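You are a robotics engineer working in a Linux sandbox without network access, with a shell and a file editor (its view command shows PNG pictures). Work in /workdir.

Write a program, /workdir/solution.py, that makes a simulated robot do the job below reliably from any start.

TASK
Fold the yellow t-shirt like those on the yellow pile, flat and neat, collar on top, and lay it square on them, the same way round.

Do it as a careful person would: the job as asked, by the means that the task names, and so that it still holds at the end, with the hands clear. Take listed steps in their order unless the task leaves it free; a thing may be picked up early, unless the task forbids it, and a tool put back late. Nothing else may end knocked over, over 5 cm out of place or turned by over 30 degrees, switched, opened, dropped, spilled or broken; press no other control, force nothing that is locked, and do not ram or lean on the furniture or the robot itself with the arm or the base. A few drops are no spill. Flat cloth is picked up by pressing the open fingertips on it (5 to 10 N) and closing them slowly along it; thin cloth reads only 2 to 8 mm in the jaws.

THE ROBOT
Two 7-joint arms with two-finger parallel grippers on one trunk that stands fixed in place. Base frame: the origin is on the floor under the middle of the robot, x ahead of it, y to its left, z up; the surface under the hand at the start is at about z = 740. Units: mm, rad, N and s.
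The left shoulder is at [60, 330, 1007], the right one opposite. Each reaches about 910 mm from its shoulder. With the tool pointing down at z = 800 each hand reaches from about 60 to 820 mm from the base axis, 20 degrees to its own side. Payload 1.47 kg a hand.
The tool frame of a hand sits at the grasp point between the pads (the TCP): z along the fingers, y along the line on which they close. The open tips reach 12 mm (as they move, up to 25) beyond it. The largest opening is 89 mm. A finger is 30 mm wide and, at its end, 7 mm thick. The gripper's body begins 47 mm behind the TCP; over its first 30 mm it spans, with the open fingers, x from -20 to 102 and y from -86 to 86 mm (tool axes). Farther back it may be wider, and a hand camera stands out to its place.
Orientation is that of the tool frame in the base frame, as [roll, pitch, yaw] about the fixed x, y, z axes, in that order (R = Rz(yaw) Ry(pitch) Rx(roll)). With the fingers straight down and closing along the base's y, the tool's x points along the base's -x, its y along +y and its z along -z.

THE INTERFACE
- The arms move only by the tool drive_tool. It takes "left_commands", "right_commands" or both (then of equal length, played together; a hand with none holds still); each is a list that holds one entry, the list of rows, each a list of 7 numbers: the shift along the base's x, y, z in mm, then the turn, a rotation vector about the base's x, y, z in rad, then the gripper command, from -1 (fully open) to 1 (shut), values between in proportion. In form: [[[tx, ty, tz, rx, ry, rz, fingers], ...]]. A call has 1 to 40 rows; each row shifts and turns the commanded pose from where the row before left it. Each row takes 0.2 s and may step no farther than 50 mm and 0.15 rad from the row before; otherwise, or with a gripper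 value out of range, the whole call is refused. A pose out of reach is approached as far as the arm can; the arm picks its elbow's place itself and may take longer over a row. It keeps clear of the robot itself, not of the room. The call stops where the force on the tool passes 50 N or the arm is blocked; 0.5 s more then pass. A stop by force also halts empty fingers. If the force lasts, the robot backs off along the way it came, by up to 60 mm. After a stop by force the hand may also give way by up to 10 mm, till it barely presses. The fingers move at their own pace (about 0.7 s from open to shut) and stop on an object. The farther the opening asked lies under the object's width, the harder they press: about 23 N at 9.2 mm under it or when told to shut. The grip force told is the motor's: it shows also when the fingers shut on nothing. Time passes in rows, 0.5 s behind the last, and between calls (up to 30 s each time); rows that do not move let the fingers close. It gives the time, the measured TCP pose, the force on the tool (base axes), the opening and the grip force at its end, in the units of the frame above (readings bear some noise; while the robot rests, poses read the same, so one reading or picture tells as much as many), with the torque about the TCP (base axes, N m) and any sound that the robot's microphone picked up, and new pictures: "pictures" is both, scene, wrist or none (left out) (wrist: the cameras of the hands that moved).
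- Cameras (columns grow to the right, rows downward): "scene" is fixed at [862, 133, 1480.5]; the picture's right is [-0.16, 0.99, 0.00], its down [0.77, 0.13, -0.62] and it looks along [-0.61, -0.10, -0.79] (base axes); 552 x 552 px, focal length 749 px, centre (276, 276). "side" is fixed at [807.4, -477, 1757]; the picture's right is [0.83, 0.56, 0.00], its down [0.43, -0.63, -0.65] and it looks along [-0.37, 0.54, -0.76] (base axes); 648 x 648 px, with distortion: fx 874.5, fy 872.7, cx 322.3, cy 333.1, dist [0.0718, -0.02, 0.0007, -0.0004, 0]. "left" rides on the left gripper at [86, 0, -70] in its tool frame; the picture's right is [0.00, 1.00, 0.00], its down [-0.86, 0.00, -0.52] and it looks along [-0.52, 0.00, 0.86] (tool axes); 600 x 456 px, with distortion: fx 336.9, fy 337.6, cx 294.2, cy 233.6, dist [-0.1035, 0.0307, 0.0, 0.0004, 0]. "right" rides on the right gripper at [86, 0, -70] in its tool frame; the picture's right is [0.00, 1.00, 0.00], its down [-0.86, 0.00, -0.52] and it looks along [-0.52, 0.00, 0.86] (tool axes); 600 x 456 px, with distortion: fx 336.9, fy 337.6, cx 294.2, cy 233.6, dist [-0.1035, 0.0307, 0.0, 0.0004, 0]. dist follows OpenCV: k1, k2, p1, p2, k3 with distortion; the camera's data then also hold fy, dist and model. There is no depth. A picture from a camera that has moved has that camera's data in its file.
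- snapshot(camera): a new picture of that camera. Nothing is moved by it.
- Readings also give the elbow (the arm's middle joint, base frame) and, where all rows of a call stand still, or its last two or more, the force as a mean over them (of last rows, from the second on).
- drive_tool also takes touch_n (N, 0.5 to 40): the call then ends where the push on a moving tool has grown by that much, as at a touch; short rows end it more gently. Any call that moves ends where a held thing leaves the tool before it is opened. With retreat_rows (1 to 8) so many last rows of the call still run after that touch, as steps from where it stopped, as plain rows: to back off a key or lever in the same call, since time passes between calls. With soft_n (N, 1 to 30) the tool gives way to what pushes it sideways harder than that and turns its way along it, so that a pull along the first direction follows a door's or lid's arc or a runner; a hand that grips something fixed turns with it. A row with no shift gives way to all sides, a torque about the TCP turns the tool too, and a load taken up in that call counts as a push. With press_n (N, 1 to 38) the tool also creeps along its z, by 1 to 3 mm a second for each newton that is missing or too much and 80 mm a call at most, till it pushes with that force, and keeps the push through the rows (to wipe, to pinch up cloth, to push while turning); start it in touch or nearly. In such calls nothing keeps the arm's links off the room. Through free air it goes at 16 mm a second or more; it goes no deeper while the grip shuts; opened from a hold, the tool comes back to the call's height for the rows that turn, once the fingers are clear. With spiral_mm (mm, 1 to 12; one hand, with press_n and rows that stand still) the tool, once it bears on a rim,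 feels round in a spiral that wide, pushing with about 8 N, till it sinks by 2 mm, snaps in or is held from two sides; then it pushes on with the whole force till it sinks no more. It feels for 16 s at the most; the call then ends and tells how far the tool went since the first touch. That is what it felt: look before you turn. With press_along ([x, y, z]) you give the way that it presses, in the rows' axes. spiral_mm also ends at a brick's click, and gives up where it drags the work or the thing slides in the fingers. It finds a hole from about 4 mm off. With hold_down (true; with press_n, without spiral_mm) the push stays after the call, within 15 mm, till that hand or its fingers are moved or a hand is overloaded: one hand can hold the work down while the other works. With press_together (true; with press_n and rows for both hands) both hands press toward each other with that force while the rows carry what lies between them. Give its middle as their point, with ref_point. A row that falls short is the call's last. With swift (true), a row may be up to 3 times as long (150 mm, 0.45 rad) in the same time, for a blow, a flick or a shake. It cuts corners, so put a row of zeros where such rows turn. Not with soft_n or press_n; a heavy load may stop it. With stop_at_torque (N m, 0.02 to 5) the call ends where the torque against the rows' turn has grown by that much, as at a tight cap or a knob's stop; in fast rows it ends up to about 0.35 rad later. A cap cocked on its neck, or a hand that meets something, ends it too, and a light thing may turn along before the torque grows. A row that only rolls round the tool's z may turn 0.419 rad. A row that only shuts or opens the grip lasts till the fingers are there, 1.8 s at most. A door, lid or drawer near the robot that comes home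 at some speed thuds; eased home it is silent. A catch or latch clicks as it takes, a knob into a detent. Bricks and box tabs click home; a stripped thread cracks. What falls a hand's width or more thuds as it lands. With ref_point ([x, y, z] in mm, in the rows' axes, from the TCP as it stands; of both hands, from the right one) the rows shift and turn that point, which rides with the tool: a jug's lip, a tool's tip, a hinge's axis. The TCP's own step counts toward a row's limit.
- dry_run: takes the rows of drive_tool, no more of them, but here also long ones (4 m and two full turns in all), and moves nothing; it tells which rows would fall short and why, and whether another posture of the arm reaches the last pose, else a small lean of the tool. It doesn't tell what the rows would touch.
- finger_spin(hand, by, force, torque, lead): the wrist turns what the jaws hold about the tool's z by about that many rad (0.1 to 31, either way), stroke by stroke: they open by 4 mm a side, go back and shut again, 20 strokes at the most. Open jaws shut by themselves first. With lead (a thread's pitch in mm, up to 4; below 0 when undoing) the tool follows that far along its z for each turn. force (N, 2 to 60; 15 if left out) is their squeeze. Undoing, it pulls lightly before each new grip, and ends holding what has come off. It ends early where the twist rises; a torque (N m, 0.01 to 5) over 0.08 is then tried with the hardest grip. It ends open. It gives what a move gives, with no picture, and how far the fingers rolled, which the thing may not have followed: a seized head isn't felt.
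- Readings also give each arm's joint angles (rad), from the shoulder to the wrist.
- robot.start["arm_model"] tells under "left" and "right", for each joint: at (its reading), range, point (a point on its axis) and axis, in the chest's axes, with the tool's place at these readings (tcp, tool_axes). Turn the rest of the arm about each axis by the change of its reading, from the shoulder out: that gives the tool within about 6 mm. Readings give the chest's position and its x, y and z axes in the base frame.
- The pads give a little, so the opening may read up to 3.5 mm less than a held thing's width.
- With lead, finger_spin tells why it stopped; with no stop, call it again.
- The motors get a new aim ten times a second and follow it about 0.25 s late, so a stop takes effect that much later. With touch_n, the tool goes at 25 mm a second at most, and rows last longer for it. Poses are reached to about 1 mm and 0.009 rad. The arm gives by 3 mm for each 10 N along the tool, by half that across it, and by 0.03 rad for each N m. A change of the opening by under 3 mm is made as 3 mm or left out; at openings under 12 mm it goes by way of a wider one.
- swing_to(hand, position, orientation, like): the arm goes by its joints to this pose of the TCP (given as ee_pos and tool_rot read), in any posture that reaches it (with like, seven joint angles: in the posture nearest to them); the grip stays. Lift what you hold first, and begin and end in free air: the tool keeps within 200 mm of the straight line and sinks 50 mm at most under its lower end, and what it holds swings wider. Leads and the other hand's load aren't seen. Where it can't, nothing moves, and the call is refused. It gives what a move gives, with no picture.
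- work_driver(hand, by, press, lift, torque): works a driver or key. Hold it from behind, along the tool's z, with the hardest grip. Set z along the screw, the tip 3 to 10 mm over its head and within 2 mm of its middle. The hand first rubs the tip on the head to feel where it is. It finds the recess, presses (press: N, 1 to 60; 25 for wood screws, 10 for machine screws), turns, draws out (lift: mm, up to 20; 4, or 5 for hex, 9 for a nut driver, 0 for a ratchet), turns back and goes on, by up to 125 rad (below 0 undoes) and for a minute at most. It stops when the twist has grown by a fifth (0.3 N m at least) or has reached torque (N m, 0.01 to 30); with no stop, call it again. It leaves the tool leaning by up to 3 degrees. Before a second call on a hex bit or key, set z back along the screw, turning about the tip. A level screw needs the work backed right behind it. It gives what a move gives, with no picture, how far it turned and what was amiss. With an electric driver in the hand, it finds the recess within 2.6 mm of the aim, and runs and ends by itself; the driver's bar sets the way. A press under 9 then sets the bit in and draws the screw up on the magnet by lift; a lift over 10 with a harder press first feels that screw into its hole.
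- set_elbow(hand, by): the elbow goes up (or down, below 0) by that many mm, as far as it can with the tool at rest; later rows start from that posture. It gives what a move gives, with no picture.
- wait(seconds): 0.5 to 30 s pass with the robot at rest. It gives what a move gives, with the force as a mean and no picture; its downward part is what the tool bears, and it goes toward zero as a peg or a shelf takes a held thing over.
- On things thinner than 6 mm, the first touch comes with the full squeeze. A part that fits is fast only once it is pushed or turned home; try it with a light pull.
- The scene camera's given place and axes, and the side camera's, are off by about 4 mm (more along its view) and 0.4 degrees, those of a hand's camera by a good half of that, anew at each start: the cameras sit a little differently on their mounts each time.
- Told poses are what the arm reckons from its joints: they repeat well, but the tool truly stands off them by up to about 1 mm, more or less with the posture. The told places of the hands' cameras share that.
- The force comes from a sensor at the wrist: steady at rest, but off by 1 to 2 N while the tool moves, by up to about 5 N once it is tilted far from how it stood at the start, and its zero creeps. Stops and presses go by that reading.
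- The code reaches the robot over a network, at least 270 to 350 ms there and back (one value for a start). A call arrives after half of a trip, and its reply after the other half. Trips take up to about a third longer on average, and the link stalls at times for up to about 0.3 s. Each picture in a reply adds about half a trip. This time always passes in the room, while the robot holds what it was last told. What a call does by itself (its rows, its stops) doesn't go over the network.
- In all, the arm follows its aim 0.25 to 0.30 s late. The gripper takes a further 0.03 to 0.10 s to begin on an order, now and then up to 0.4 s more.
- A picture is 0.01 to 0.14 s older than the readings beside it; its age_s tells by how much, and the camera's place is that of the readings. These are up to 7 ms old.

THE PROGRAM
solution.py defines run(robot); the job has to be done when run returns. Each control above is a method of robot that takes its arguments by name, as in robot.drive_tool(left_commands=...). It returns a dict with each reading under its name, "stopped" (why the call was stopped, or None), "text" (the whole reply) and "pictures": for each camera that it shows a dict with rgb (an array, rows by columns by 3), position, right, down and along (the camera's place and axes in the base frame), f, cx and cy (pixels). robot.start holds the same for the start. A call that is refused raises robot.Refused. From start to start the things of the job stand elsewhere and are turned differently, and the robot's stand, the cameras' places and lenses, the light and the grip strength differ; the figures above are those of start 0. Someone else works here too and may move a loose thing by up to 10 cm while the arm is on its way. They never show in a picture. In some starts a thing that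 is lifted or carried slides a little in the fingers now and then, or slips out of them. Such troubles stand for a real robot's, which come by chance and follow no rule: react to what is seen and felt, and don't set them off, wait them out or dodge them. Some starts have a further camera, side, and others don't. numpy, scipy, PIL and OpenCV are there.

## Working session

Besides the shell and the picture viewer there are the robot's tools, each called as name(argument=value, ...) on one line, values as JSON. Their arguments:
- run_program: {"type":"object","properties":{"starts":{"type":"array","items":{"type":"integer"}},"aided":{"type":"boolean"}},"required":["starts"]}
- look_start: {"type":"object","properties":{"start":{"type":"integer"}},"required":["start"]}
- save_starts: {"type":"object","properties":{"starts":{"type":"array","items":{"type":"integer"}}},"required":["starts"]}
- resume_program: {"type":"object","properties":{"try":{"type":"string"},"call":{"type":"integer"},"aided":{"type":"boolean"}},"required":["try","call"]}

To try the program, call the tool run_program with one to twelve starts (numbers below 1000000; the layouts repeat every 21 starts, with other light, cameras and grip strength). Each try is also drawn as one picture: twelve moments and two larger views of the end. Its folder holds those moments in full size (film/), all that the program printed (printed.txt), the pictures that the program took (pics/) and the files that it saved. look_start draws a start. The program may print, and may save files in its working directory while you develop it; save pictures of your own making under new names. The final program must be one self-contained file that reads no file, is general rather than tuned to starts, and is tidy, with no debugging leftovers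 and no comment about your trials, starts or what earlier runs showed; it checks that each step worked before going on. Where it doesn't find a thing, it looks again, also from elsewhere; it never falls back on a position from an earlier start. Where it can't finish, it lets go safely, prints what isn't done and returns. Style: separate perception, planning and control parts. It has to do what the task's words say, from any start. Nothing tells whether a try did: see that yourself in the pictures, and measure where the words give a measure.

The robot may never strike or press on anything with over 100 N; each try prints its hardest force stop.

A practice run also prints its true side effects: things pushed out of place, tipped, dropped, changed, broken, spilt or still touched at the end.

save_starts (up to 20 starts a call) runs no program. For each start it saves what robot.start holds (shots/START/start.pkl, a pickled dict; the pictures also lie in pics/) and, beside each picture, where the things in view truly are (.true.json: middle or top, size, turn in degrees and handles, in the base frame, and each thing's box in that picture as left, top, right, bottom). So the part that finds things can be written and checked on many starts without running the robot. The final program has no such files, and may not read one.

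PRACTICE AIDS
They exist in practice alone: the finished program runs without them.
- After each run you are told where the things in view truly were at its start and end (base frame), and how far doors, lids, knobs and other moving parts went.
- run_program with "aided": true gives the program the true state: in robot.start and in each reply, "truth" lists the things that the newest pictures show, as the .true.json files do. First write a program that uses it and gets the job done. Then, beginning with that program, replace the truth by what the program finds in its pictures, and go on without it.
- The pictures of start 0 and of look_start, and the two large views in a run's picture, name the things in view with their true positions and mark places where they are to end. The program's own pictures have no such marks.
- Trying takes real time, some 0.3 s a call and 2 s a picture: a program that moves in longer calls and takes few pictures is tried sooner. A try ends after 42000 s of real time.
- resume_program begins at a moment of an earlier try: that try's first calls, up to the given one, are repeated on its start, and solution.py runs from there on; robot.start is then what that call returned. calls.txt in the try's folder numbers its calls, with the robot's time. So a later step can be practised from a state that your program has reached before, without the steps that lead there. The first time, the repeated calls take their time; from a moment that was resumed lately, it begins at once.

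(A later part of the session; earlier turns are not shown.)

```bash
cd /workdir; cat src/c_plan.py
```

```text
# ======================================================================================
# Planning
# ======================================================================================

SHOULDERS = {"left": 60 + 330j, "right": 60 - 330j}
SHOULDER_HEIGHT = 1007.0 - TABLE_Z
UPPER_ARM, FOREARM, ELBOW_CRANK, WRIST_OFFSET, HAND_LENGTH = 297.7, 351.2, 0.223, 76.0, 271.4
NEAREST_HEAP = 365.0  # nearer to its shoulder, an arm is too stiff to press gently on thick cloth
MAST, MAST_RADIUS = -20 + 0j, 100.0
RUB_RADIUS = 80.0  # how far from its middle the pile rubs on the table, on average
WIDE_OPEN = 89.0
FINGERTIP = 24.4  # how far nearly shut fingers reach beyond the TCP
# The hand as balls: x, y, z from the fingertips in tool axes, and radius.
HAND_BALLS = np.array([(0, 18, -19, 16), (0, -18, -19, 16), (0, 0, -55, 30), (0, 55, -95, 32), (0, -55, -95, 32),
                       (84, 0, -100, 32), (0, 0, -130, 48), (0, 0, -200, 45), (0, 0, -280, 55)], float)
RADII = np.concatenate([HAND_BALLS[:, 3], np.full(4, 55.0)])
WALL_RADII = np.concatenate([HAND_BALLS[:, 3] + 20, np.full(4, 130.0)])  # the arm picks its elbow's place itself
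ORDERS = ((0, 1), (1, 0))  # which of two grips the left and the right hand take
UNFOLDABLE = 16.0          # the cost of a site from which the shirt has to be moved again
BEARINGS = np.exp(2j * np.pi * np.arange(24) / 24)


def finger_reach(opening):
    """How far the fingertips reach beyond the TCP at this opening."""
    return np.sqrt(55 ** 2 - (opening / 2 - 9) ** 2) - 30


@dataclass
class Pose:
    """Where a hand's fingertips are and how it is held. Yaw and lean may be arrays."""
    point: complex
    height: float  # of the lowest edge of the fingertips over the table
    yaw: complex   # the side on which the camera stands out; the jaws close across it
    lean: complex  # the way the fingers point off the vertical, and by how many rad

    def axes(self):
        zero = np.zeros(np.shape(self.yaw))
        spin = Rotation.from_rotvec(np.stack([zero, zero, np.angle(self.yaw)], -1))
        tilt = Rotation.from_rotvec(np.stack([np.imag(self.lean), -np.real(self.lean), zero], -1))
        return tilt.as_matrix() @ spin.as_matrix() * [1, -1, -1]

    def tip(self, axes):
        return in_space(self.point, self.height + 13 * np.abs(axes[..., 2, 0]) + 10 * np.abs(axes[..., 2, 1]))


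def penalty(value, fine, limit):
    """Zero up to the fine value, one at the limit and infinite beyond it."""
    share = np.maximum((value - fine) / (limit - fine), 0)
    return np.where(share > 1, np.inf, share ** 2)


def cheapest(ways):
    """Out of ways that begin with their cost."""
    return min(ways, key=lambda way: way[0])


def posture(hand, poses):
    """Balls that fill the arm with its elbow up in each of these poses, and the cost of its joints' strain."""
    axes = poses.axes()
    tip, along = poses.tip(axes), axes[..., 2]
    shoulder = in_space(SHOULDERS[hand], SHOULDER_HEIGHT)
    flange = tip - HAND_LENGTH * along - shoulder
    forearm = normed(flange)
    for _ in range(2):
        aside = normed(forearm - dot(forearm, along) * along)
        wrist = flange - WRIST_OFFSET * aside
        out = normed(wrist)
        stretch = dot(wrist, out)
        up = normed([0, 0, 1] - out[:, 2:] * out)
        ahead = np.clip((stretch ** 2 + UPPER_ARM ** 2 - FOREARM ** 2) / (2 * stretch), -UPPER_ARM, UPPER_ARM)
        elbow = ahead * out + np.sqrt(UPPER_ARM ** 2 - ahead ** 2) * up
        hinge, line = np.cross(up, out), normed(wrist - elbow)
        forearm = np.cos(ELBOW_CRANK) * line + np.sin(ELBOW_CRANK) * np.cross(hinge, line)
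    twist, bend, roll = np.arccos(np.clip([dot(np.cross(aside, along), hinge), dot(forearm, along), dot(aside, axes[..., 0])], -1, 1))
    strain = (0.4 * penalty(stretch, 585, 630) + 0.8 * penalty(-stretch, -290, -185) + 0.4 * penalty(twist, 1.0, 2.1)
              + 0.4 * penalty(-bend, -0.45, -0.1) + 0.6 * penalty(roll, 1.4, 2.5))
    palm = tip[:, None] + np.swapaxes(axes @ HAND_BALLS[:, :3].T, 1, 2)
    arm = shoulder + wrist[:, None] + np.linspace(0, 1, 4)[:, None] * (elbow - wrist)[:, None]
    return np.concatenate([palm, arm], 1), strain[:, 0]


@dataclass
class Hold:
    """Two grips by which the whole shirt is lifted, to be laid down again with the hands leading."""
    grips: np.ndarray      # where they lie on the table, the one on the shirt's +u side (seen from its back) first
    place: complex         # where that one is on the shirt; the other is its mirror image
    lead: complex          # the way the hands go in the shirt's frame
    length: float          # of what hangs below the hands
    footprint: np.ndarray  # points that the shirt covers once it lies
    next_place: complex = None  # where it is taken if it has to be spread again; None if its parts are not known

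    @property
    def known(self):
        return self.next_place is not None

    def course(self, site, side):
        """Where the hands are, as (points, height), when they begin and end laying it with the left one on this side."""
        end = dict(zip(HANDS, (site.world(place) for place in both_sides(self.place, side))))
        back = site.turn * self.lead * (self.length + P["extra"])
        return ({hand: point - back for hand, point in end.items()}, self.length + P["start_h"]), (end, P["end"])


@dataclass
class Fold:
    """Grips that are turned over a line, all in the shirt's frame."""
    grips: np.ndarray
    line: complex    # a point of the line
    across: complex  # the way over it
    layers: tuple    # how thick the cloth lies under each grip when it is over, in mm
    takeup: tuple    # by how much each grip stops short of its mirror image
    askew: float     # by how many rad the jaws may be turned off the line
    stroke: float    # how far the fingers stroke the cloth flat once they are open

    def goals(self):
        goals = self.grips + self.across * (2 * np.real((self.line - self.grips) / self.across) - np.array(self.takeup))
        return goals + P["tension"] * unit(goals - goals[::-1])

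    def route(self, frame, order):
        """The arcs of the hands."""
        hands, ways = dict(zip(HANDS, order)), self.goals() - self.grips
        return [({hand: frame.world(self.grips[i] + share * ways[i]) for hand, i in hands.items()},
                 {hand: share * self.layers[i] + rise * abs(ways[i]) for hand, i in hands.items()}, 1)
                for share, rise in ((0.12, 0.2), (0.35, 0.33), (0.6, 0.31), (0.85, 0.16), (1.0, 0.0))]


class Push:
    """An even slide of the pile from one frame to another, by two fingertips at one of its sides. Frames may be arrays."""

    def __init__(self, start, goal):
        self.start, self.angle = start, np.angle(goal.turn / start.turn)
        self.shift = start.local(goal.origin) / self.bent(self.angle)
        self.way = 1j ** np.rint(np.angle(self.shift) / (np.pi / 2))
        half = np.where(np.abs(self.way.real) > 0.5, PILE_HALF, 1j * np.conj(PILE_HALF))
        run = np.maximum(np.real(self.shift / self.way), 1.0)
        drift = np.imag(self.shift / self.way) / run
        aside = -RUB_RADIUS ** 2 * self.angle / run - half.real * drift  # where the force has to act
        self.contact = self.way * (-half.real - 9 + 1j * aside)
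        self.cost = 1 + run / 1000 + penalty(np.abs(drift), 0.05, 0.3) + penalty(np.abs(aside) - half.imag, -100, -60)

    @staticmethod
    def bent(angle):
        """The chord of an arc of unit length that turns by this angle."""
        return np.exp(0.5j * angle) * np.sinc(angle / (2 * np.pi))

    def pile(self, share):
        angle = share * self.angle
        return Frame(self.start.world(share * self.shift * self.bent(angle)), self.start.turn * np.exp(1j * angle))

    def swept(self):
        """Points (last axis) over which the pile's rim passes."""
        return np.concatenate([self.pile(share).each(PILE_RIM[::11]) for share in (0.25, 0.5, 0.75, 1.0)], -1)

    def pose(self, hand, share, gap=0.0):
        """The open hand, with its camera away from the pile, after this share of the way."""
        pile = self.pile(share)
        point, yaw = pile.world(self.contact - gap * self.way), -pile.turn * self.way
        lean = unit(point - SHOULDERS[hand]) * np.clip((np.abs(point - SHOULDERS[hand]) - 660) / 400, 0, 0.18)
        return Pose(point, 4 + finger_reach(WIDE_OPEN) - FINGERTIP + 38 * np.abs(np.imag(lean / yaw)), yaw, lean)

    def poses(self, hand, count):
        """From beside the pile to the end of the way, and back off it."""
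        return ([self.pose(hand, 0, 35)] + [self.pose(hand, share) for share in np.linspace(0, 1, count)] + [self.pose(hand, 1, 25)])


def both_sides(place, side=1):
    """A place on the shirt and its mirror image, the one on this side first."""
    return np.array([place, mirrored(place)])[::side]


def side_fold(side, corner, sleeve):
    return Fold(np.array([corner, sleeve]), both_sides(FOLD_START, side)[0], -side * np.exp(-1j * side * FOLD_TAPER),
                (P["hem_h"], P["sleeve_h"]), P["takeup"], 0.55, P["sweep"])


def cross_fold(corners):
    return Fold(np.array(corners), -1j * PACKET_LENGTH, 1j, (P["cross_h"], P["cross_h"]), (P["takeup2"], P["takeup2"]), 1.1, 0.0)


# The collar is left out of the footprint, as it may stand out over the table's edge.
FOOTPRINT = both_halves(np.array([-28j, 80 - 28j, 140 - 45j, 185 - 75j, 215 - 120j, 205 - 195j, 162 - 260j, 160 - 340j, 158 - 426j,
                                  80 - 428j, -428j, 80 - 300j, -210j, 80 - 130j]))
SHOULDER_ARCS = 150, 170, 190, 210  # how far from the neck the shoulders are taken; the nearest that the table bears
USUAL_HEM, USUAL_SHOULDER, USUAL_SPINE = 140 - 413j, 130 - 55j, 62 - 198j
USUAL_FOLDS = [side_fold(side, side * 145 - 408j, side * 195 - 115j) for side in (1, -1)] + [cross_fold(both_sides(62 - 415j))]


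def shoulder_hold(grips, arc, inset):
    at = int(arc / STEP)
    place = HALF_SHAPE[at] - 1j * inset * unit(HALF_SHAPE[at + 5] - HALF_SHAPE[at - 5]) + P["slack"] / 2
    return Hold(grips, place, 1j, SHIRT_LENGTH + place.imag, FOOTPRINT, USUAL_HEM)


def hem_hold(grips, inset, slack):
    half, length = min(HEM_HALF - inset - 3, (abs(grips[0] - grips[1]) + slack) / 2), SHIRT_LENGTH - inset - 5
    return Hold(grips, half - 1j * length, -1j, length, FOOTPRINT, USUAL_SHOULDER)


def loose_hold(half):
    """The hold of a shirt that hangs from two unknown places, each so far from the middle."""
    length = np.clip(650 - 1.5 * half, 300, 430)
    end = -1j * (length + 30)
    outline = np.array([25j, half / 2 + 25j, half + 35 + 25j, half + 10 - 100j, half + 0.55 * end, 120 + end, end, 90 - 170j])
    return Hold(None, half + 0j, 1j, length, both_halves(outline))


class Planner:
    """Chooses how the hands are held and where the shirt goes, given the table and the pile."""

    def __init__(self, table, pile):
        self.table, self.pile = table, pile
        self.tried = []  # sites that have not led on, and are shunned for that

    # ---- quick guesses, for many places at once

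    def off_pile(self, points, height=0.0):
        """Distance of points from the pile; below zero inside it."""
        local = self.pile.local(points)
        over = np.abs(local.real) - PILE_HALF.real - 4, np.abs(local.imag) - PILE_HALF.imag - 4, height - PILE_HEIGHT
        return np.sqrt(sum(np.maximum(part, 0) ** 2 for part in over)) + np.minimum(np.maximum(np.maximum(*over[:2]), over[2]), 0)

    def reach_cost(self, hand, point, height=0.0):
        """How hard it is for a hand to work at these points."""
        distance, most = np.abs(point - SHOULDERS[hand]), 860 + 0.08 * min(height, 400)
        return (penalty(distance, 690, most) + (1.5 if height < 100 else 0.1) * penalty(distance, most - 45, most)
                + 1.5 * penalty(-np.hypot(distance, 0.7 * height), -420, -290) + penalty(-np.real(point) - 0.1 * height, -300, -225) + penalty(-self.table.off_walls(point), -170, -100))

    def pair_cost(self, left, right, height=0.0):
        """The same for both hands at once; they work best side by side, the more so the nearer they are."""
        twist = penalty(np.abs(np.angle((left - right) / 1j)), 0.5, 1.95) * (220 / np.clip(np.abs(left - right), 140, 300)) ** 2
        return self.reach_cost("left", left, height) + self.reach_cost("right", right, height) + twist

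    def stroke_cost(self, sites, fold):
        """The same for both ends of a fold at these sites, with the hands that suit best."""
        points = [[sites.world(grip) for grip in grips] for grips in (fold.grips, fold.goals())]
        return np.min([np.max([self.pair_cost(at[i], at[j]) for at in points], 0) for i, j in ORDERS], 0)

    def hold_cost(self, sites, place, side):
        """The same for taking a place and its mirror image, with the left hand on this side."""
        return self.pair_cost(*(sites.world(grip) for grip in both_sides(place, side)))

    def folding_cost(self, sites):
        """How hard it is to fold a shirt at these sites and to take it from there."""
        askew = 2 * penalty(np.abs(np.angle(sites.turn / 1j)), 0.1, 0.9)
        return askew + self.hold_cost(sites, USUAL_SPINE, 1) + sum(self.stroke_cost(sites, fold) for fold in USUAL_FOLDS)

    def course_cost(self, hold, sites, side):
        start, end = hold.course(sites, side)
        return self.pair_cost(*start[0].values(), start[1]) + self.pair_cost(*end[0].values())

    def edge_cost(self, points):
        """How badly cloth at these points (last axis) comes near the table's edge."""
        return 1.5 * penalty(-self.table.margin(points).min(-1), -50, 5)

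    def pile_cost(self, points):
        """The same for the pile."""
        return 1.5 * penalty(-self.off_pile(points).min(-1), -70, -8)

    def free_spot(self, hand, avoid=None):
        """A place with room for the shirt that both hands reach, and this one with ease; clear of the pile's way to a frame."""
        spots = MAP[::10, ::10].ravel()
        room = np.minimum(self.table.margin(spots), self.off_pile(spots))
        shared = sum(np.minimum(self.reach_cost(either, spots), 2) for either in HANDS)
        if avoid is not None:
            room, shared = np.minimum(room, Planner(self.table, avoid).off_pile(spots)), 0
        return spots[np.argmin(self.reach_cost(hand, spots) + shared + 3 * penalty(-room, -240, 0))]

    # ---- how to hold the hands

    def options(self, hand, poses, cost):
        """The best of one hand's possible poses, with their balls and costs."""
        balls, strain = posture(hand, poses)
        points, heights = balls[..., 0] + 1j * balls[..., 1], balls[..., 2] - TABLE_Z
        by_pile = self.off_pile(points, heights) - RADII
        room = np.min([by_pile, heights - RADII, np.abs(points - MAST) - MAST_RADIUS - RADII, self.table.off_walls(points) - WALL_RADII], 0)
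        cost = cost + strain + penalty(-room[:, 2:].min(1), -20, -5) + 0.3 * penalty(-by_pile[:, :2].min(1), -2, 3)
        best = np.argsort(cost)[:30]
< truncated lines 278-295 >
...0.2, 0.35, 0.5, 0.65, 0.8]))
        cost = (turns.imag / 0.7) ** 2 + ((tilts - 0.3) / 0.9) ** 2
        return self.stance({hand: self.options(hand, Pose(point, height, ridges[hand] * turns, ridges[hand] * turns * tilts),
                                               cost + 0.5 * penalty(-self.table.margin(point), -35, -14)
                                               + penalty(nearest - abs(point - SHOULDERS[hand]), -60, 0))
                            for hand, point in points.items()})

    def carry(self, stance, route, most=np.inf):
        """The cost and the stances of a route of (points, height, turn of the held cloth); gives up over the most cost."""
        leans = np.append(0, np.outer([0.15, 0.3, 0.5, 0.7, 0.9, 1.1, 1.3], BEARINGS))
        twists, shifts = (a.ravel() for a in np.meshgrid(np.exp(0.3j * np.arange(-3, 4)), np.arange(-1, len(leans))))
        square = {hand: pose.yaw for hand, pose in stance.items()}
        stances, worst = [], 0.0
        for points, heights, turn in route:
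            choices = {}
            for hand, point in points.items():
                height = heights[hand] if isinstance(heights, dict) else heights
                square[hand] *= turn
                yaw, kept = square[hand] * twists, stance[hand].lean * turn
                lean = np.where(shifts < 0, kept, leans[shifts])
                cost = (0.8 * np.angle(twists) ** 2 + 0.3 * np.abs(yaw - stance[hand].yaw * turn) ** 2 + 0.6 * np.abs(lean - kept) ** 2
                        + np.abs(lean) ** 2 * 8 / (20 + height) + 2 * np.minimum(np.real(lean / yaw), 0) ** 2)
                near = cost < 2.5
                choices[hand] = self.options(hand, Pose(point, height, yaw[near], lean[near]), cost[near])
            cost, stance = self.stance(choices)
            if cost >= most:
                return np.inf, []
            stances.append(stance)
            worst = max(worst, cost)
        return worst, stances

    def handle(self, points, ridge, route, **pinching):
        """The cost and the stances of pinching at these points and carrying the cloth along a route."""
        starts = [self.pinch(points, {hand: sense * ridge for hand, sense in zip(points, senses)}, **pinching)
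                  for senses in product((1, -1), repeat=len(points))]
        best = np.inf, []
        for cost, stance in sorted(starts, key=lambda way: way[0]):
            if cost + 0.2 < best[0]:
                worst, stances = self.carry(stance, route, (best[0] - cost) / 0.7)
                best = cheapest([best, (cost + 0.7 * worst, [stance] + stances)])
        return best

    # ---- spreading

    def reachable(self, hold, side, step):
        """The sites on the table at which the hands can lay the held shirt, and what that costs."""
        sites = frame_grid(np.arange(self.table.front - 20, 930, step), np.arange(-600, 720, step), np.radians(np.arange(0, 360, step / 2)))
        cost = self.course_cost(hold, sites, side)
        sites, cost = sites[np.isfinite(cost)], cost[np.isfinite(cost)]
        cost += self.edge_cost(sites.each(hold.footprint))
        if hold.known:
            cost += 8 * penalty(-self.table.margin(sites.each(both_sides(54))).min(-1), -10, 40)
        return sites[np.isfinite(cost)], cost[np.isfinite(cost)]

    def outlook(self, hold, sites, face):
        """How hard it is to go on from these sites; the face is 1 if the shirt's back is up and -1 if its front is."""
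        shunned = sum(0.7 * sites.is_near(site, 100, 0.3) for site in self.tried)
        if not hold.known:
            middle = sites.world(hold.footprint.mean())
            return shunned + 2 * sum(np.minimum(self.reach_cost(hand, middle), 3) + penalty(np.abs(middle - SHOULDERS[hand]), 500, 1500)
                                     for hand in HANDS)
        again = np.minimum(self.hold_cost(sites, hold.next_place, face), 3 + self.hold_cost(sites, hold.next_place, -face))
        again = np.minimum(again, 6)
        folding = self.folding_cost(sites) if face == 1 else np.inf
        return shunned + np.minimum(folding + 0.3 * again, UNFOLDABLE + again)

    def sites(self, hold, side, order):
        """Different sites for laying the held shirt, as (cost, site, side, order)."""
        sites, cost = self.reachable(hold, side, 15)
        cost += self.pile_cost(sites.each(hold.footprint)) + self.outlook(hold, sites, side if order == ORDERS[0] else -side)
        for apart in np.geomspace(18, 200, 20):
            if np.isfinite(cost).any():
                site = sites[np.argmin(cost)]
                yield cost.min(), site, side, order
                cost[sites.is_near(site, apart, apart / 400)] = np.inf

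    def rise(self, points, span, height):
        """A route that lifts what both hands hold until it hangs free over the table."""
        middle = (points["left"] + points["right"]) / 2
        middle = np.clip(middle.real, max(440, self.table.front + 100), 560) + 1j * np.clip(middle.imag, -100, 100)
        middle = middle.real + 1j * min(middle.imag, self.table.walls[1] - 400)
        top = {"left": middle + 0.5j * span, "right": middle - 0.5j * span}
        return [(points, 120.0, 1)] + glide((points, 120.0), (top, height))

    @staticmethod
    def laying(hold, site, side, now):
        """The routes from (points, height) to where laying begins, and from there to its end."""
        start, end = hold.course(site, side)
        return glide(now, (start[0], max(now[1], start[1]))) + [(*start, 1)], glide(start, end)

    def spreading(self, hold):
        """The cost of lifting the shirt by a hold and laying it down, with the site and the stances.

        The stances come as the pinch, the way through the air and the way down on to the table.
        """
        taking = {order: self.pair_cost(*hold.grips[list(order)]) for order in ORDERS}
        choices = [(cost + taking[order], *rest) for order in ORDERS if np.isfinite(taking[order])
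                   for side in (1, -1) for cost, *rest in self.sites(hold, side, order)]
        best = np.inf, None, None, None, None
        for cost, site, side, order in sorted(choices, key=lambda choice: choice[0]):
            if cost + 2.0 < best[0]:
                points = dict(zip(HANDS, hold.grips[list(order)]))
                rise = self.rise(points, 2 * hold.place.real, hold.length + 70)
                approach, descent = self.laying(hold, site, side, rise[-1][:2])
                effort, stances = self.handle(points, unit(points["left"] - points["right"]), rise + approach + descent)
                if stances:
                    effort += self.folding_effort(site) if cost < UNFOLDABLE else 8
                    best = cheapest([best, (cost + effort, site, stances[0], stances[1:-len(descent)], stances[-len(descent):])])
        return best

    def spreading_held(self, hold, stance):
        """The same for a shirt that hangs from the hands already."""
        now = {hand: pose.point for hand, pose in stance.items()}, stance["left"].height
        best = np.inf, None, None, None
        for cost, site, side, _ in sorted((way for side in (1, -1) for way in self.sites(hold, side, ORDERS[0])), key=lambda way: way[0]):
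            if cost + 0.2 < best[0]:
                approach, descent = self.laying(hold, site, side, now)
                effort, stances = self.carry(stance, approach + descent)
                best = cheapest([best, (cost + effort, site, stances[:len(approach)], stances[len(approach):])])
        return best

    # ---- folding

    def fold(self, fold, frame):
        """The cost of a fold and its stances from the pinch on."""
        return cheapest(self.handle(dict(zip(HANDS, frame.world(fold.grips[list(order)]))), 1j * frame.turn * fold.across,
                                    fold.route(frame, order), askew=fold.askew) for order in ORDERS)

    def folding_effort(self, site):
        """The cost of all folds at a site, given that the shirt will lie a little off it."""
        return 0.25 * sum(min(self.fold(fold, Frame(site.world(off * fold.across), site.turn))[0], 16)
                          for fold in USUAL_FOLDS for off in (-12, 12))

    # ---- laying it on the pile

    def landing(self, grips, length):
        """Where the hands are, as (points, height), when the hanging packet meets the pile, and when it lies."""
        over = {hand: self.pile.world(-grip.real + 1j * (PILE_HALF.imag + P["sink"] + (grip - np.mean(grips)).imag))
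                for hand, grip in zip(HANDS, grips)}
        goals = {hand: point - 1j * self.pile.turn * length for hand, point in over.items()}
        return (over, PILE_HEIGHT + length + 10), (goals, PILE_HEIGHT + P["spine_h"])

    def descent(self, grips, length):
        (over, high), end = self.landing(grips, length)
        return glide((over, high - 25), end, 80.0)

    def delivery(self, frame, grips, length):
        """The cost and the stances of lifting the folded shirt by its spine and laying it face up on the pile.

        The stances come as the pinch, the way through the air and the way down on to the pile.
        """
        points = dict(zip(HANDS, frame.world(grips)))
        over, descent = self.landing(grips, length)[0], self.descent(grips, length)
        lifted = {hand: point + 0.6j * frame.turn * length for hand, point in points.items()}, over[1]
        lift = [(points, 40.0, 1)] + glide((points, 40.0), lifted, 250.0)
        cost, stances = self.handle(points, frame.turn, lift + glide(lifted, over) + descent, askew=0.55)
        return cost, stances[:1], stances[1:-len(descent)], stances[-len(descent):]

    # ---- sliding the pile

    def landing_cost(self, piles):
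        """How hard it is to lay the packet on the pile at these places."""
        ends = Planner(self.table, piles).landing(both_sides(USUAL_SPINE), PACKET_LENGTH)
        return np.minimum(3 * np.max([self.pair_cost(*points.values(), height) for points, height in ends], 0), UNFOLDABLE)

    def room_cost(self, piles):
        """How hard it is to spread, fold and deliver the shirt with the pile at these places."""
        hold = shoulder_hold(None, SHOULDER_ARCS[0], P["fold_inset"])
        sites, cost = self.reachable(hold, 1, 20)
        cost += self.folding_cost(sites)
        good = np.flatnonzero(cost < min(cost.min() + 4, UNFOLDABLE))
        good = good[np.argsort(cost[good])[np.unique(np.geomspace(1, len(good), 400).astype(int)) - 1]] if len(good) else good
        covered = sites[good].each(hold.footprint)
        room = [np.min(cost[good] + Planner(self.table, piles[i]).pile_cost(covered), initial=2 * UNFOLDABLE) for i in range(len(piles.turn))]
        return room + 0.5 * self.landing_cost(piles)

    def pusher_cost(self, push, hand, cloth=None):
        """How hard a push is for this hand."""
        costs = []
        for pose in push.poses(hand, 4):
            out = pose.point - SHOULDERS[hand]
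            cost = (penalty(np.abs(out), 660, 750) + self.reach_cost(hand, pose.point) + penalty(np.abs(np.angle(pose.yaw / out)), 1.6, 2.65)
                    + penalty(-self.table.margin(pose.point), 0, 40))
            costs.append(cost + (0 if cloth is None else np.clip((cloth.depth(pose.point) + 50) / 25, 0, 4)))
        return np.max(costs, 0)

    def push_cost(self, start, goals, cloth=None):
        """How hard it is to slide the pile to these goals, keeping it on the table and off the shirt."""
        push = Push(start, goals)
        cost = push.cost + np.min([self.pusher_cost(push, hand, cloth) for hand in HANDS], 0)
        rims = push.swept()
        cost += penalty(-self.table.margin(rims).min(-1), -30, 0)
        return cost if cloth is None else cost + penalty(cloth.depth(rims).max(-1), -50, -5)

    def push(self, wish, home, cloth):
        """The hand and the push that serve a wish, a cost for places of the pile, best; or None if it may stay.

        The pile goes only where one more push brings it home again with ease.
        """
        near = frame_grid(*2 * [np.arange(-420, 421, 20)], np.arange(-8, 9) * 0.15)
        goals = Frame(home.world(near.origin), home.turn * near.turn)
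        goals = goals[np.isfinite(Push(self.pile, goals).cost)]
        back = np.where(goals.is_near(home, 25, 0.2), 0, self.push_cost(goals, home))
        cost = self.push_cost(self.pile, goals, cloth) + np.where(back < 2.2, back, np.inf)
        goals, cost = goals[np.isfinite(cost)], 0.6 + 0.6 * cost[np.isfinite(cost)]
        cost = np.append(cost, 0) + wish(Frame(np.append(goals.origin, self.pile.origin), np.append(goals.turn, self.pile.turn)))
        note("wish", len(cost), float(cost[-1]), float(cost.min()))
        if np.argmin(cost) == len(cost) - 1:
            return None
        push = Push(self.pile, goals[np.argmin(cost)])
        return min(HANDS, key=lambda hand: self.pusher_cost(push, hand, cloth)), push


def glide(start, end, step=150.0):
    """A route from one (points, height) to another; what two hands hold turns with them and is not stretched."""
    (a, low), (b, high) = start, end
    middles = [np.mean(list(points.values())) for points in (a, b)]
    growth, angle = 1.0, 0.0
    if len(a) == 2:
        spans = [(points["left"] - points["right"]) / 1j for points in (a, b)]
        growth, angle = abs(spans[1] / spans[0]), np.angle(spans[1]) - np.angle(spans[0])
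    count = int(np.ceil(max(np.hypot(abs(middles[1] - middles[0]), high - low) / step, abs(angle) / 0.5, 1)))
    route = []
    for share in np.arange(1, count + 1) / count:
        frame = Frame(middles[0] + share * (middles[1] - middles[0]), np.exp(1j * angle * share) * (1 + share * (growth - 1)))
        route.append(({hand: frame.world(point - middles[0]) for hand, point in a.items()},
                      low + share * (high - low), np.exp(1j * angle / count)))
    return route


def look_pose(hand, target, height):
    """The pose that holds a hand's camera this high, as nearly over the target as it can."""
    offset = target - SHOULDERS[hand]
    out = np.clip(abs(offset), 430, 640)
    pose = Pose(0j, 0.0, unit(offset), unit(offset) * (0.34 + np.arctan2(abs(offset) - out, height)))
    axes = pose.axes()
    tip = in_space(SHOULDERS[hand] + unit(offset) * out, height) - axes @ [86, 0, -70 - FINGERTIP]
    return Pose(tip[0] + 1j * tip[1], tip[2] - pose.tip(axes)[2], pose.yaw, pose.lean)


def looking_hand(table, target, height):
    """The hand that looks down on a target best."""
    def cost(hand):
        pose = look_pose(hand, target, height)
        balls, _ = posture(hand, replace(pose, yaw=np.array([pose.yaw]), lean=np.array([pose.lean])))
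        room = np.min(table.off_walls(1j * balls[..., 1]) - WALL_RADII)
        return abs(abs(target - SHOULDERS[hand]) - 540) + 4 * max(10 - room, 0)
    return min(HANDS, key=cost)


def rest_pose(hand):
    """A pose from which a hand neither hides the table nor hinders the other one."""
    return Pose(SHOULDERS[hand] + 300, 380.0, 1 + 0j, 0.1 + 0j)
```

```bash
cd /workdir; cat src/d_ctrl.py; cat dev/hooks.py; cat dev/v0.py dev/v9.py dev/build.sh dev/xb.sh
```

```text
# ======================================================================================
# Control
# ======================================================================================

PINCH_OPEN, SHUT = 34.0, 0.0
PINCH_FORCE = 6.0
HOVER = 110.0
ELBOW_UP = [0.0, -0.3, 0.0, 1.3, 0.0, 1.2, 0.0]


class Arms:
    """Moves the hands through poses and reads their sensors."""

    def __init__(self, robot, table):
        self.robot, self.table, self.reading = robot, table, robot.start
        self.jaws = {hand: WIDE_OPEN for hand in HANDS}

    # ---- sensing

    def tcp(self, hand):
        return np.array(self.reading[hand + "_ee_pos"], float)

    def axes(self, hand):
        return Rotation.from_euler("xyz", self.reading[hand + "_tool_rot"]).as_matrix()

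    def tip(self, hand):
        return self.tcp(hand) + FINGERTIP * self.axes(hand)[:, 2]

    def pose(self, hand):
        axes, tip = self.axes(hand), self.tip(hand)
        lean = unit(complex(*axes[:2, 2])) * np.arccos(np.clip(-axes[2, 2], -1, 1))
        yaw = unit(complex(*Rotation.from_rotvec([-lean.imag, lean.real, 0]).apply(axes[:, 0])[:2]))
        level = Pose(complex(*tip[:2]), 0.0, yaw, lean)
        return Pose(level.point, tip[2] - level.tip(axes)[2], yaw, lean)

    def stance(self, hands=HANDS):
        return {hand: self.pose(hand) for hand in hands}

    def opening(self, hand):
        return self.reading[hand + "_gripper_width"]

    def holds(self, hand):
        return self.jaws[hand] == SHUT and self.opening(hand) > 0.7

    def swivel(self, hand):
        """How far the elbow stands to the left of the upright plane through shoulder and wrist."""
        wrist = complex(*(self.tip(hand) - HAND_LENGTH * self.axes(hand)[:, 2])[:2]) - SHOULDERS[hand]
        return np.imag((complex(*self.reading[hand + "_elbow"][:2]) - SHOULDERS[hand]) / unit(wrist))

    def is_wound(self, hand):
        """Whether the upper arm or the forearm is twisted far about itself."""
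        joints = self.reading[hand + "_joint angles"]
        return max(abs(joints[2]), abs(joints[4])) > 1.6

    def photo(self, hand):
        picture = self.robot.snapshot(camera=hand)["pictures"][hand]
        return Photo(picture, self.tcp(hand), self.axes(hand), self.opening(hand))

    # ---- moving

    def swing(self, hand, pose):
        """Go to a pose by the joints, ending with the elbow up and the wrist unwound."""
        axes = pose.axes()
        self.reading = self.robot.swing_to(hand=hand, position=(pose.tip(axes) - FINGERTIP * axes[:, 2]).tolist(),
                                           orientation=Rotation.from_matrix(axes).as_euler("xyz").tolist(), like=ELBOW_UP)
        if self.reading["stopped"]:
            raise Setback(f"a swing was stopped: {self.reading['stopped']}")

    def raise_elbows(self, hands):
        """Bring elbows back up that have sunk to the side."""
        for hand in hands:
            beside_wall = self.table.off_walls(1j * self.reading[hand + "_elbow"][1]) < 150
            if abs(self.swivel(hand)) > (40 if beside_wall else 110):
                note("swivel", float(self.swivel(hand)))
                self.reading = self.robot.set_elbow(hand=hand, by=120)
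                note("swivel", float(self.swivel(hand)))

    def drive(self, rows, **options):
        """Play rows of (shift, turn) for each hand, with the jaws as they are set; gives why they were stopped."""
        by_wall = any(self.table.off_walls(SHOULDERS[hand]) < 260 for hand in rows)
        count = P["chunk"] if by_wall and not options else 40  # short calls let the elbows be watched
        for first in range(0, len(next(iter(rows.values()))), count):
            self.raise_elbows(rows)
            commands = {hand + "_commands": [[[*map(float, row), command(self.jaws[hand])] for row in steps[first:first + count]]]
                        for hand, steps in rows.items()}
            self.reading = self.robot.drive_tool(**commands, **options)
            if self.reading["stopped"]:
                break
        return self.reading["stopped"]

    def rows_through(self, stances, paces):
        """Rows that lead the fingertips straight from stance to stance, so many mm in each row."""
        now = {hand: (self.tip(hand), self.axes(hand)) for hand in stances[0]}
        rows = {hand: [] for hand in now}
        for stance, pace in zip(stances, np.broadcast_to(paces, len(stances))):
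            goal = {hand: (pose.tip(pose.axes()), pose.axes()) for hand, pose in stance.items()}
            shifts = {hand: goal[hand][0] - now[hand][0] for hand in now}
            turns = {hand: Rotation.from_matrix(goal[hand][1] @ now[hand][1].T).as_rotvec() for hand in now}
            count = max(int(np.ceil(max(np.linalg.norm(shifts[hand]) / pace, np.linalg.norm(turns[hand]) / 0.14, 0.1))) for hand in now)
            for hand, (tip, axes) in now.items():
                shares = np.linspace(0, 1, count + 1)[:, None]
                tcps = tip + shares * shifts[hand] - FINGERTIP * Rotation.from_rotvec(shares * turns[hand]).apply(axes[:, 2])
                rows[hand] += [np.append(shift, turns[hand] / count) for shift in np.diff(tcps, axis=0)]
            now = goal
        return rows

    def follow(self, stances, paces=45.0, jaws=None, touch=None):
        """Move through stances; with touch, gives whether that force ended the move early."""
        if jaws is not None:
            self.jaws.update({hand: jaws for hand in stances[0]})
        stopped = self.drive(self.rows_through(stances, paces), **({"touch_n": touch} if touch else {}))
        if stopped and touch:
            return True
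        if stopped:
            raise Setback(f"a move was stopped: {stopped}")
        for hand, pose in stances[-1].items():
            if np.linalg.norm(pose.tip(pose.axes()) - self.tip(hand)) > 15:
                raise Setback(f"the {hand} hand fell short of its goal")
        return False

    def travel(self, stance, jaws):
        """Bring empty hands to a stance in free air, by the joints if the straight way is barred."""
        try:
            self.follow([stance], jaws=jaws)
        except Setback:
            for poses in ({hand: rest_pose(hand) for hand in HANDS}, stance):
                for hand, pose in poses.items():
                    self.swing(hand, pose)
        for hand, pose in stance.items():
            if self.is_wound(hand):
                with suppress(self.robot.Refused):
                    self.swing(hand, pose)

    # ---- handling cloth

    def pinch(self, stance, opening, thickness, shift=0j):
        """From above, press the open fingertips on the cloth and shut them, shifting the hands meanwhile."""
        self.follow([raised(stance, thickness + 45)], jaws=opening)
        self.follow([raised(stance, thickness)], 10, touch=10)
        openings = np.concatenate([np.full(P["still"], opening), np.linspace(opening, SHUT, P["shut"] + 1)[1:]])
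        shifts = -np.diff(openings, prepend=opening) / opening * shift
        rises = np.diff(np.maximum.accumulate(finger_reach(openings)), prepend=finger_reach(opening)) * P["rise"]
        rows = [np.column_stack([pairs(shifts), rises, np.zeros((len(rises), 3)), command(openings)]).tolist()]
        self.jaws.update({hand: SHUT for hand in stance})
        self.reading = self.robot.drive_tool(**{hand + "_commands": rows for hand in stance}, press_n=PINCH_FORCE, press_along=[0, 0, -1])
        if self.reading["stopped"] or not all(self.holds(hand) for hand in stance):
            raise Setback("a pinch took no cloth")

    def carry(self, stances, paces):
        """Move with cloth in the fingers and make sure that it is still there."""
        self.follow(stances, paces)
        if not all(self.holds(hand) for hand in stances[0]):
            raise Setback("the cloth slipped out of the fingers")

    def release(self, stance, away, stroke):
        """Open the fingers, stroke what they held flat in the given direction and lift them."""
        half = 0.5 * PINCH_OPEN
        with suppress(Setback):
            self.follow([raised(stance, 0, away * half)], 6, jaws=PINCH_OPEN)
            self.follow([raised(stance, by, away * max(stroke + on, half)) for by, on in ((2, 0), (30, 8), (HOVER, 8))], [12, 20, 45])
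        self.lift(stance)

    def push(self, stances):
        """From above the first stance, lower the open fingers and lead them through the stances; then lift them."""
        self.follow([raised(stances[0], 70)])
        if self.follow(stances[:1], 10, touch=8) and self.pose(*stances[0]).height > 5:
            raise Setback("something lies beside the pile")
        if self.follow(stances[1:-1], 10, touch=15):
            raise Setback("the pile does not slide")
        self.follow([stances[-1], raised(stances[-1], HOVER + 10)], [10, 30])

    def lift(self, hands):
        """Open these hands and raise them, a little towards their shoulders, until they are clear of the table's things."""
        for hand in hands:
            pose = self.pose(hand)
            if self.jaws[hand] == SHUT:
                self.jaws[hand] = PINCH_OPEN
                self.drive({hand: [np.zeros(6)]})
            if pose.height < HOVER - 10:
                with suppress(Setback):
                    self.follow([raised({hand: pose}, 25), raised({hand: pose}, HOVER + 20 - pose.height, 25 * unit(SHOULDERS[hand] - pose.point))], 20)


def command(opening):
    return 1 - 2 * opening / WIDE_OPEN


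def raised(stance, by, shift=0j):
    return {hand: Pose(pose.point + shift, pose.height + by, pose.yaw, pose.lean) for hand, pose in stance.items()}


# ---------------- development tracing (not part of the final program)
import pickle, time, traceback, functools
np.set_printoptions(precision=1, suppress=True, linewidth=200)
_t0 = time.time(); _depth = [0]; _n = [0]; _calls = [0]
def _short(v):
    if isinstance(v, (complex, np.complexfloating)): return f"({v.real:.2f},{v.imag:.2f})" if abs(v) < 3 else f"({v.real:.0f},{v.imag:.0f})"
    if isinstance(v, (float, np.floating)): return f"{v:.2f}"
    if isinstance(v, Pose): return f"P[{_short(complex(v.point))} h{v.height:.0f} yaw{np.degrees(np.angle(v.yaw)):.0f} lean{abs(v.lean):.2f}@{np.degrees(np.angle(v.lean)):.0f}]"
    if isinstance(v, Frame) and np.ndim(v.origin) == 0: return f"F[{_short(complex(v.origin))} {np.degrees(np.angle(v.turn)):.0f}]"
    if isinstance(v, dict): return "{" + " ".join(f"{str(k)[:1]}:{_short(x)}" for k, x in v.items()) + "}"
    if isinstance(v, (list, tuple)): return "[" + " ".join(_short(x) for x in v[:8]) + "]"
    if isinstance(v, np.ndarray): return _short(list(v)) if v.size <= 8 and v.ndim == 1 else (_short(v.item()) if v.ndim == 0 else f"arr{v.shape}")
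    if isinstance(v, (str, int, bool, type(None), np.integer, np.bool_)): return str(v)
    return type(v).__name__
def note(*a):
    with open("log.txt", "a") as f: f.write("  " * _depth[0] + " ".join(map(_short, a)) + "\n")
class _Robot:
    def __init__(s, r): s._r = r; s.start = r.start; s.Refused = r.Refused; s.last = r.start
    def __getattr__(s, name):
        def call(**kw):
            _calls[0] += 1
            r = getattr(s._r, name)(**kw)
            if name == "snapshot":
                _n[0] += 1; cam = kw["camera"]
                pickle.dump((r["pictures"][cam], r.get("truth"), {k: v for k, v in s.last.items() if k not in ("pictures", "truth")}), open(f"p{_n[0]:02d}_{cam}.pkl", "wb"))
                t = r.get("truth") or []
                t = t["things"] if isinstance(t, dict) else t
                note(f"#{_calls[0]} snap p{_n[0]:02d}_{cam}", *[f"open={x.get('lies_open')}" for x in t if "school" in x["name"]])
            elif "t" in r:
                s.last = r
                n = max([len(v[0]) for k, v in kw.items() if k.endswith("commands")] + [0])
                odd = [l for l in r["text"].split("\n") if any(w in l for w in ("short", "sound", "heard", "reach", "clear"))]
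                note(f"#{_calls[0]} {name[:5]}{n} t={r['t']:.1f}/{time.time()-_t0:.0f}", *[f"{h[0]}:{np.array(r[h+'_ee_pos'])}F{np.array(r[h+'_force'])}w{r[h+'_gripper_width']} J{np.array(r[h+'_joint angles'])[[2,4,5,6]]} ey{r[h+'_elbow'][1]:.0f}" for h in HANDS if h + "_commands" in kw or kw.get("hand") == h], "STOP " + str(r["stopped"]) if r["stopped"] else "", " ".join(odd)[:300])
            return r
        return call
def _traced(f, label):
    @functools.wraps(f)
    def g(s, *a, **k):
        note(">", label, *a, *[f"{x}={_short(y)}" for x, y in k.items()]); _depth[0] += 1
        try: r = f(s, *a, **k)
        except Exception as e:
            note("!!", label, repr(e)); raise
        finally: _depth[0] -= 1
        if r is not None and not isinstance(r, (Photo, Cloth)): note("<", label, r)
        return r
    return g
for _k, _f in list(vars(Job).items()):
    if callable(_f) and not _k.startswith("_") and not isinstance(_f, staticmethod) and _k not in ("photo_of", "holds", "inset", "pile_in", "hover", "far_tips", "next_folds", "advance", "lay", "repeat", "slide_pile"): setattr(Job, _k, _traced(_f, _k))
_run = run
def run(robot):
    key = int(abs(robot.start["left_ee_pos"][0] * 10 + robot.start["right_ee_pos"][1] * 10))
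    if "variant" in globals(): variant(robot)
    try: _run(_Robot(robot))
    except Exception: note(traceback.format_exc()); print("EXC", traceback.format_exc()[-160:])
_STARTS = np.array([[401, 231, 1080, 443, -136, 998], [379, 101, 1090, 358, -160, 1088], [547, 342, 1029, 442, -138, 1001], [420, 193, 1037, 426, -180, 1047], [408, 494, 1028, 462, 25, 1088], [420, 194, 1034, 438, -148, 1031], [346, 407, 1105, 459, 59, 1032], [355, 164, 1091, 451, -101, 1050], [478, 430, 1000, 382, -82, 1059], [424, 510, 1106, 462, 22, 1012], [348, 483, 1100, 463, 21, 1087], [416, 487, 1094, 462, -22, 1059], [404, 449, 1105, 388, 46, 1093], [420, 193, 1062, 432, -165, 1028], [432, 482, 1048, 389, 43, 1049], [384, 516, 1074, 461, 41, 1013], [390, 250, 1105, 378, -100, 1092], [528, 10, 1041, 449, -452, 1001], [459, 59, 1007, 476, -460, 1065], [396, 473, 1088, 463, 10, 1065]])
def layout(robot):
    return int(np.argmin(np.abs(_STARTS - (list(robot.start["left_ee_pos"]) + list(robot.start["right_ee_pos"]))).sum(1)))
def variant(robot): P.update(rounds=12,hang=lambda j:0)
def variant(robot):
    P.update(rounds=26)
    lop=Job.lies_on_pile
    def lies(s):
        r=lop(s); truth_line(s); return r
    Job.lies_on_pile=lies
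#!/bin/bash
cd /workdir
if [ "$1" = final ]; then cat src/[a-e]_*.py > solution.py; else cat src/[a-e]_*.py dev/hooks.py $1 > solution.py; fi
python -m py_compile solution.py && wc -l solution.py
cd /workdir; cat dev/x_common.py $1 > /tmp/variant.py; bash dev/build.sh /tmp/variant.py
```

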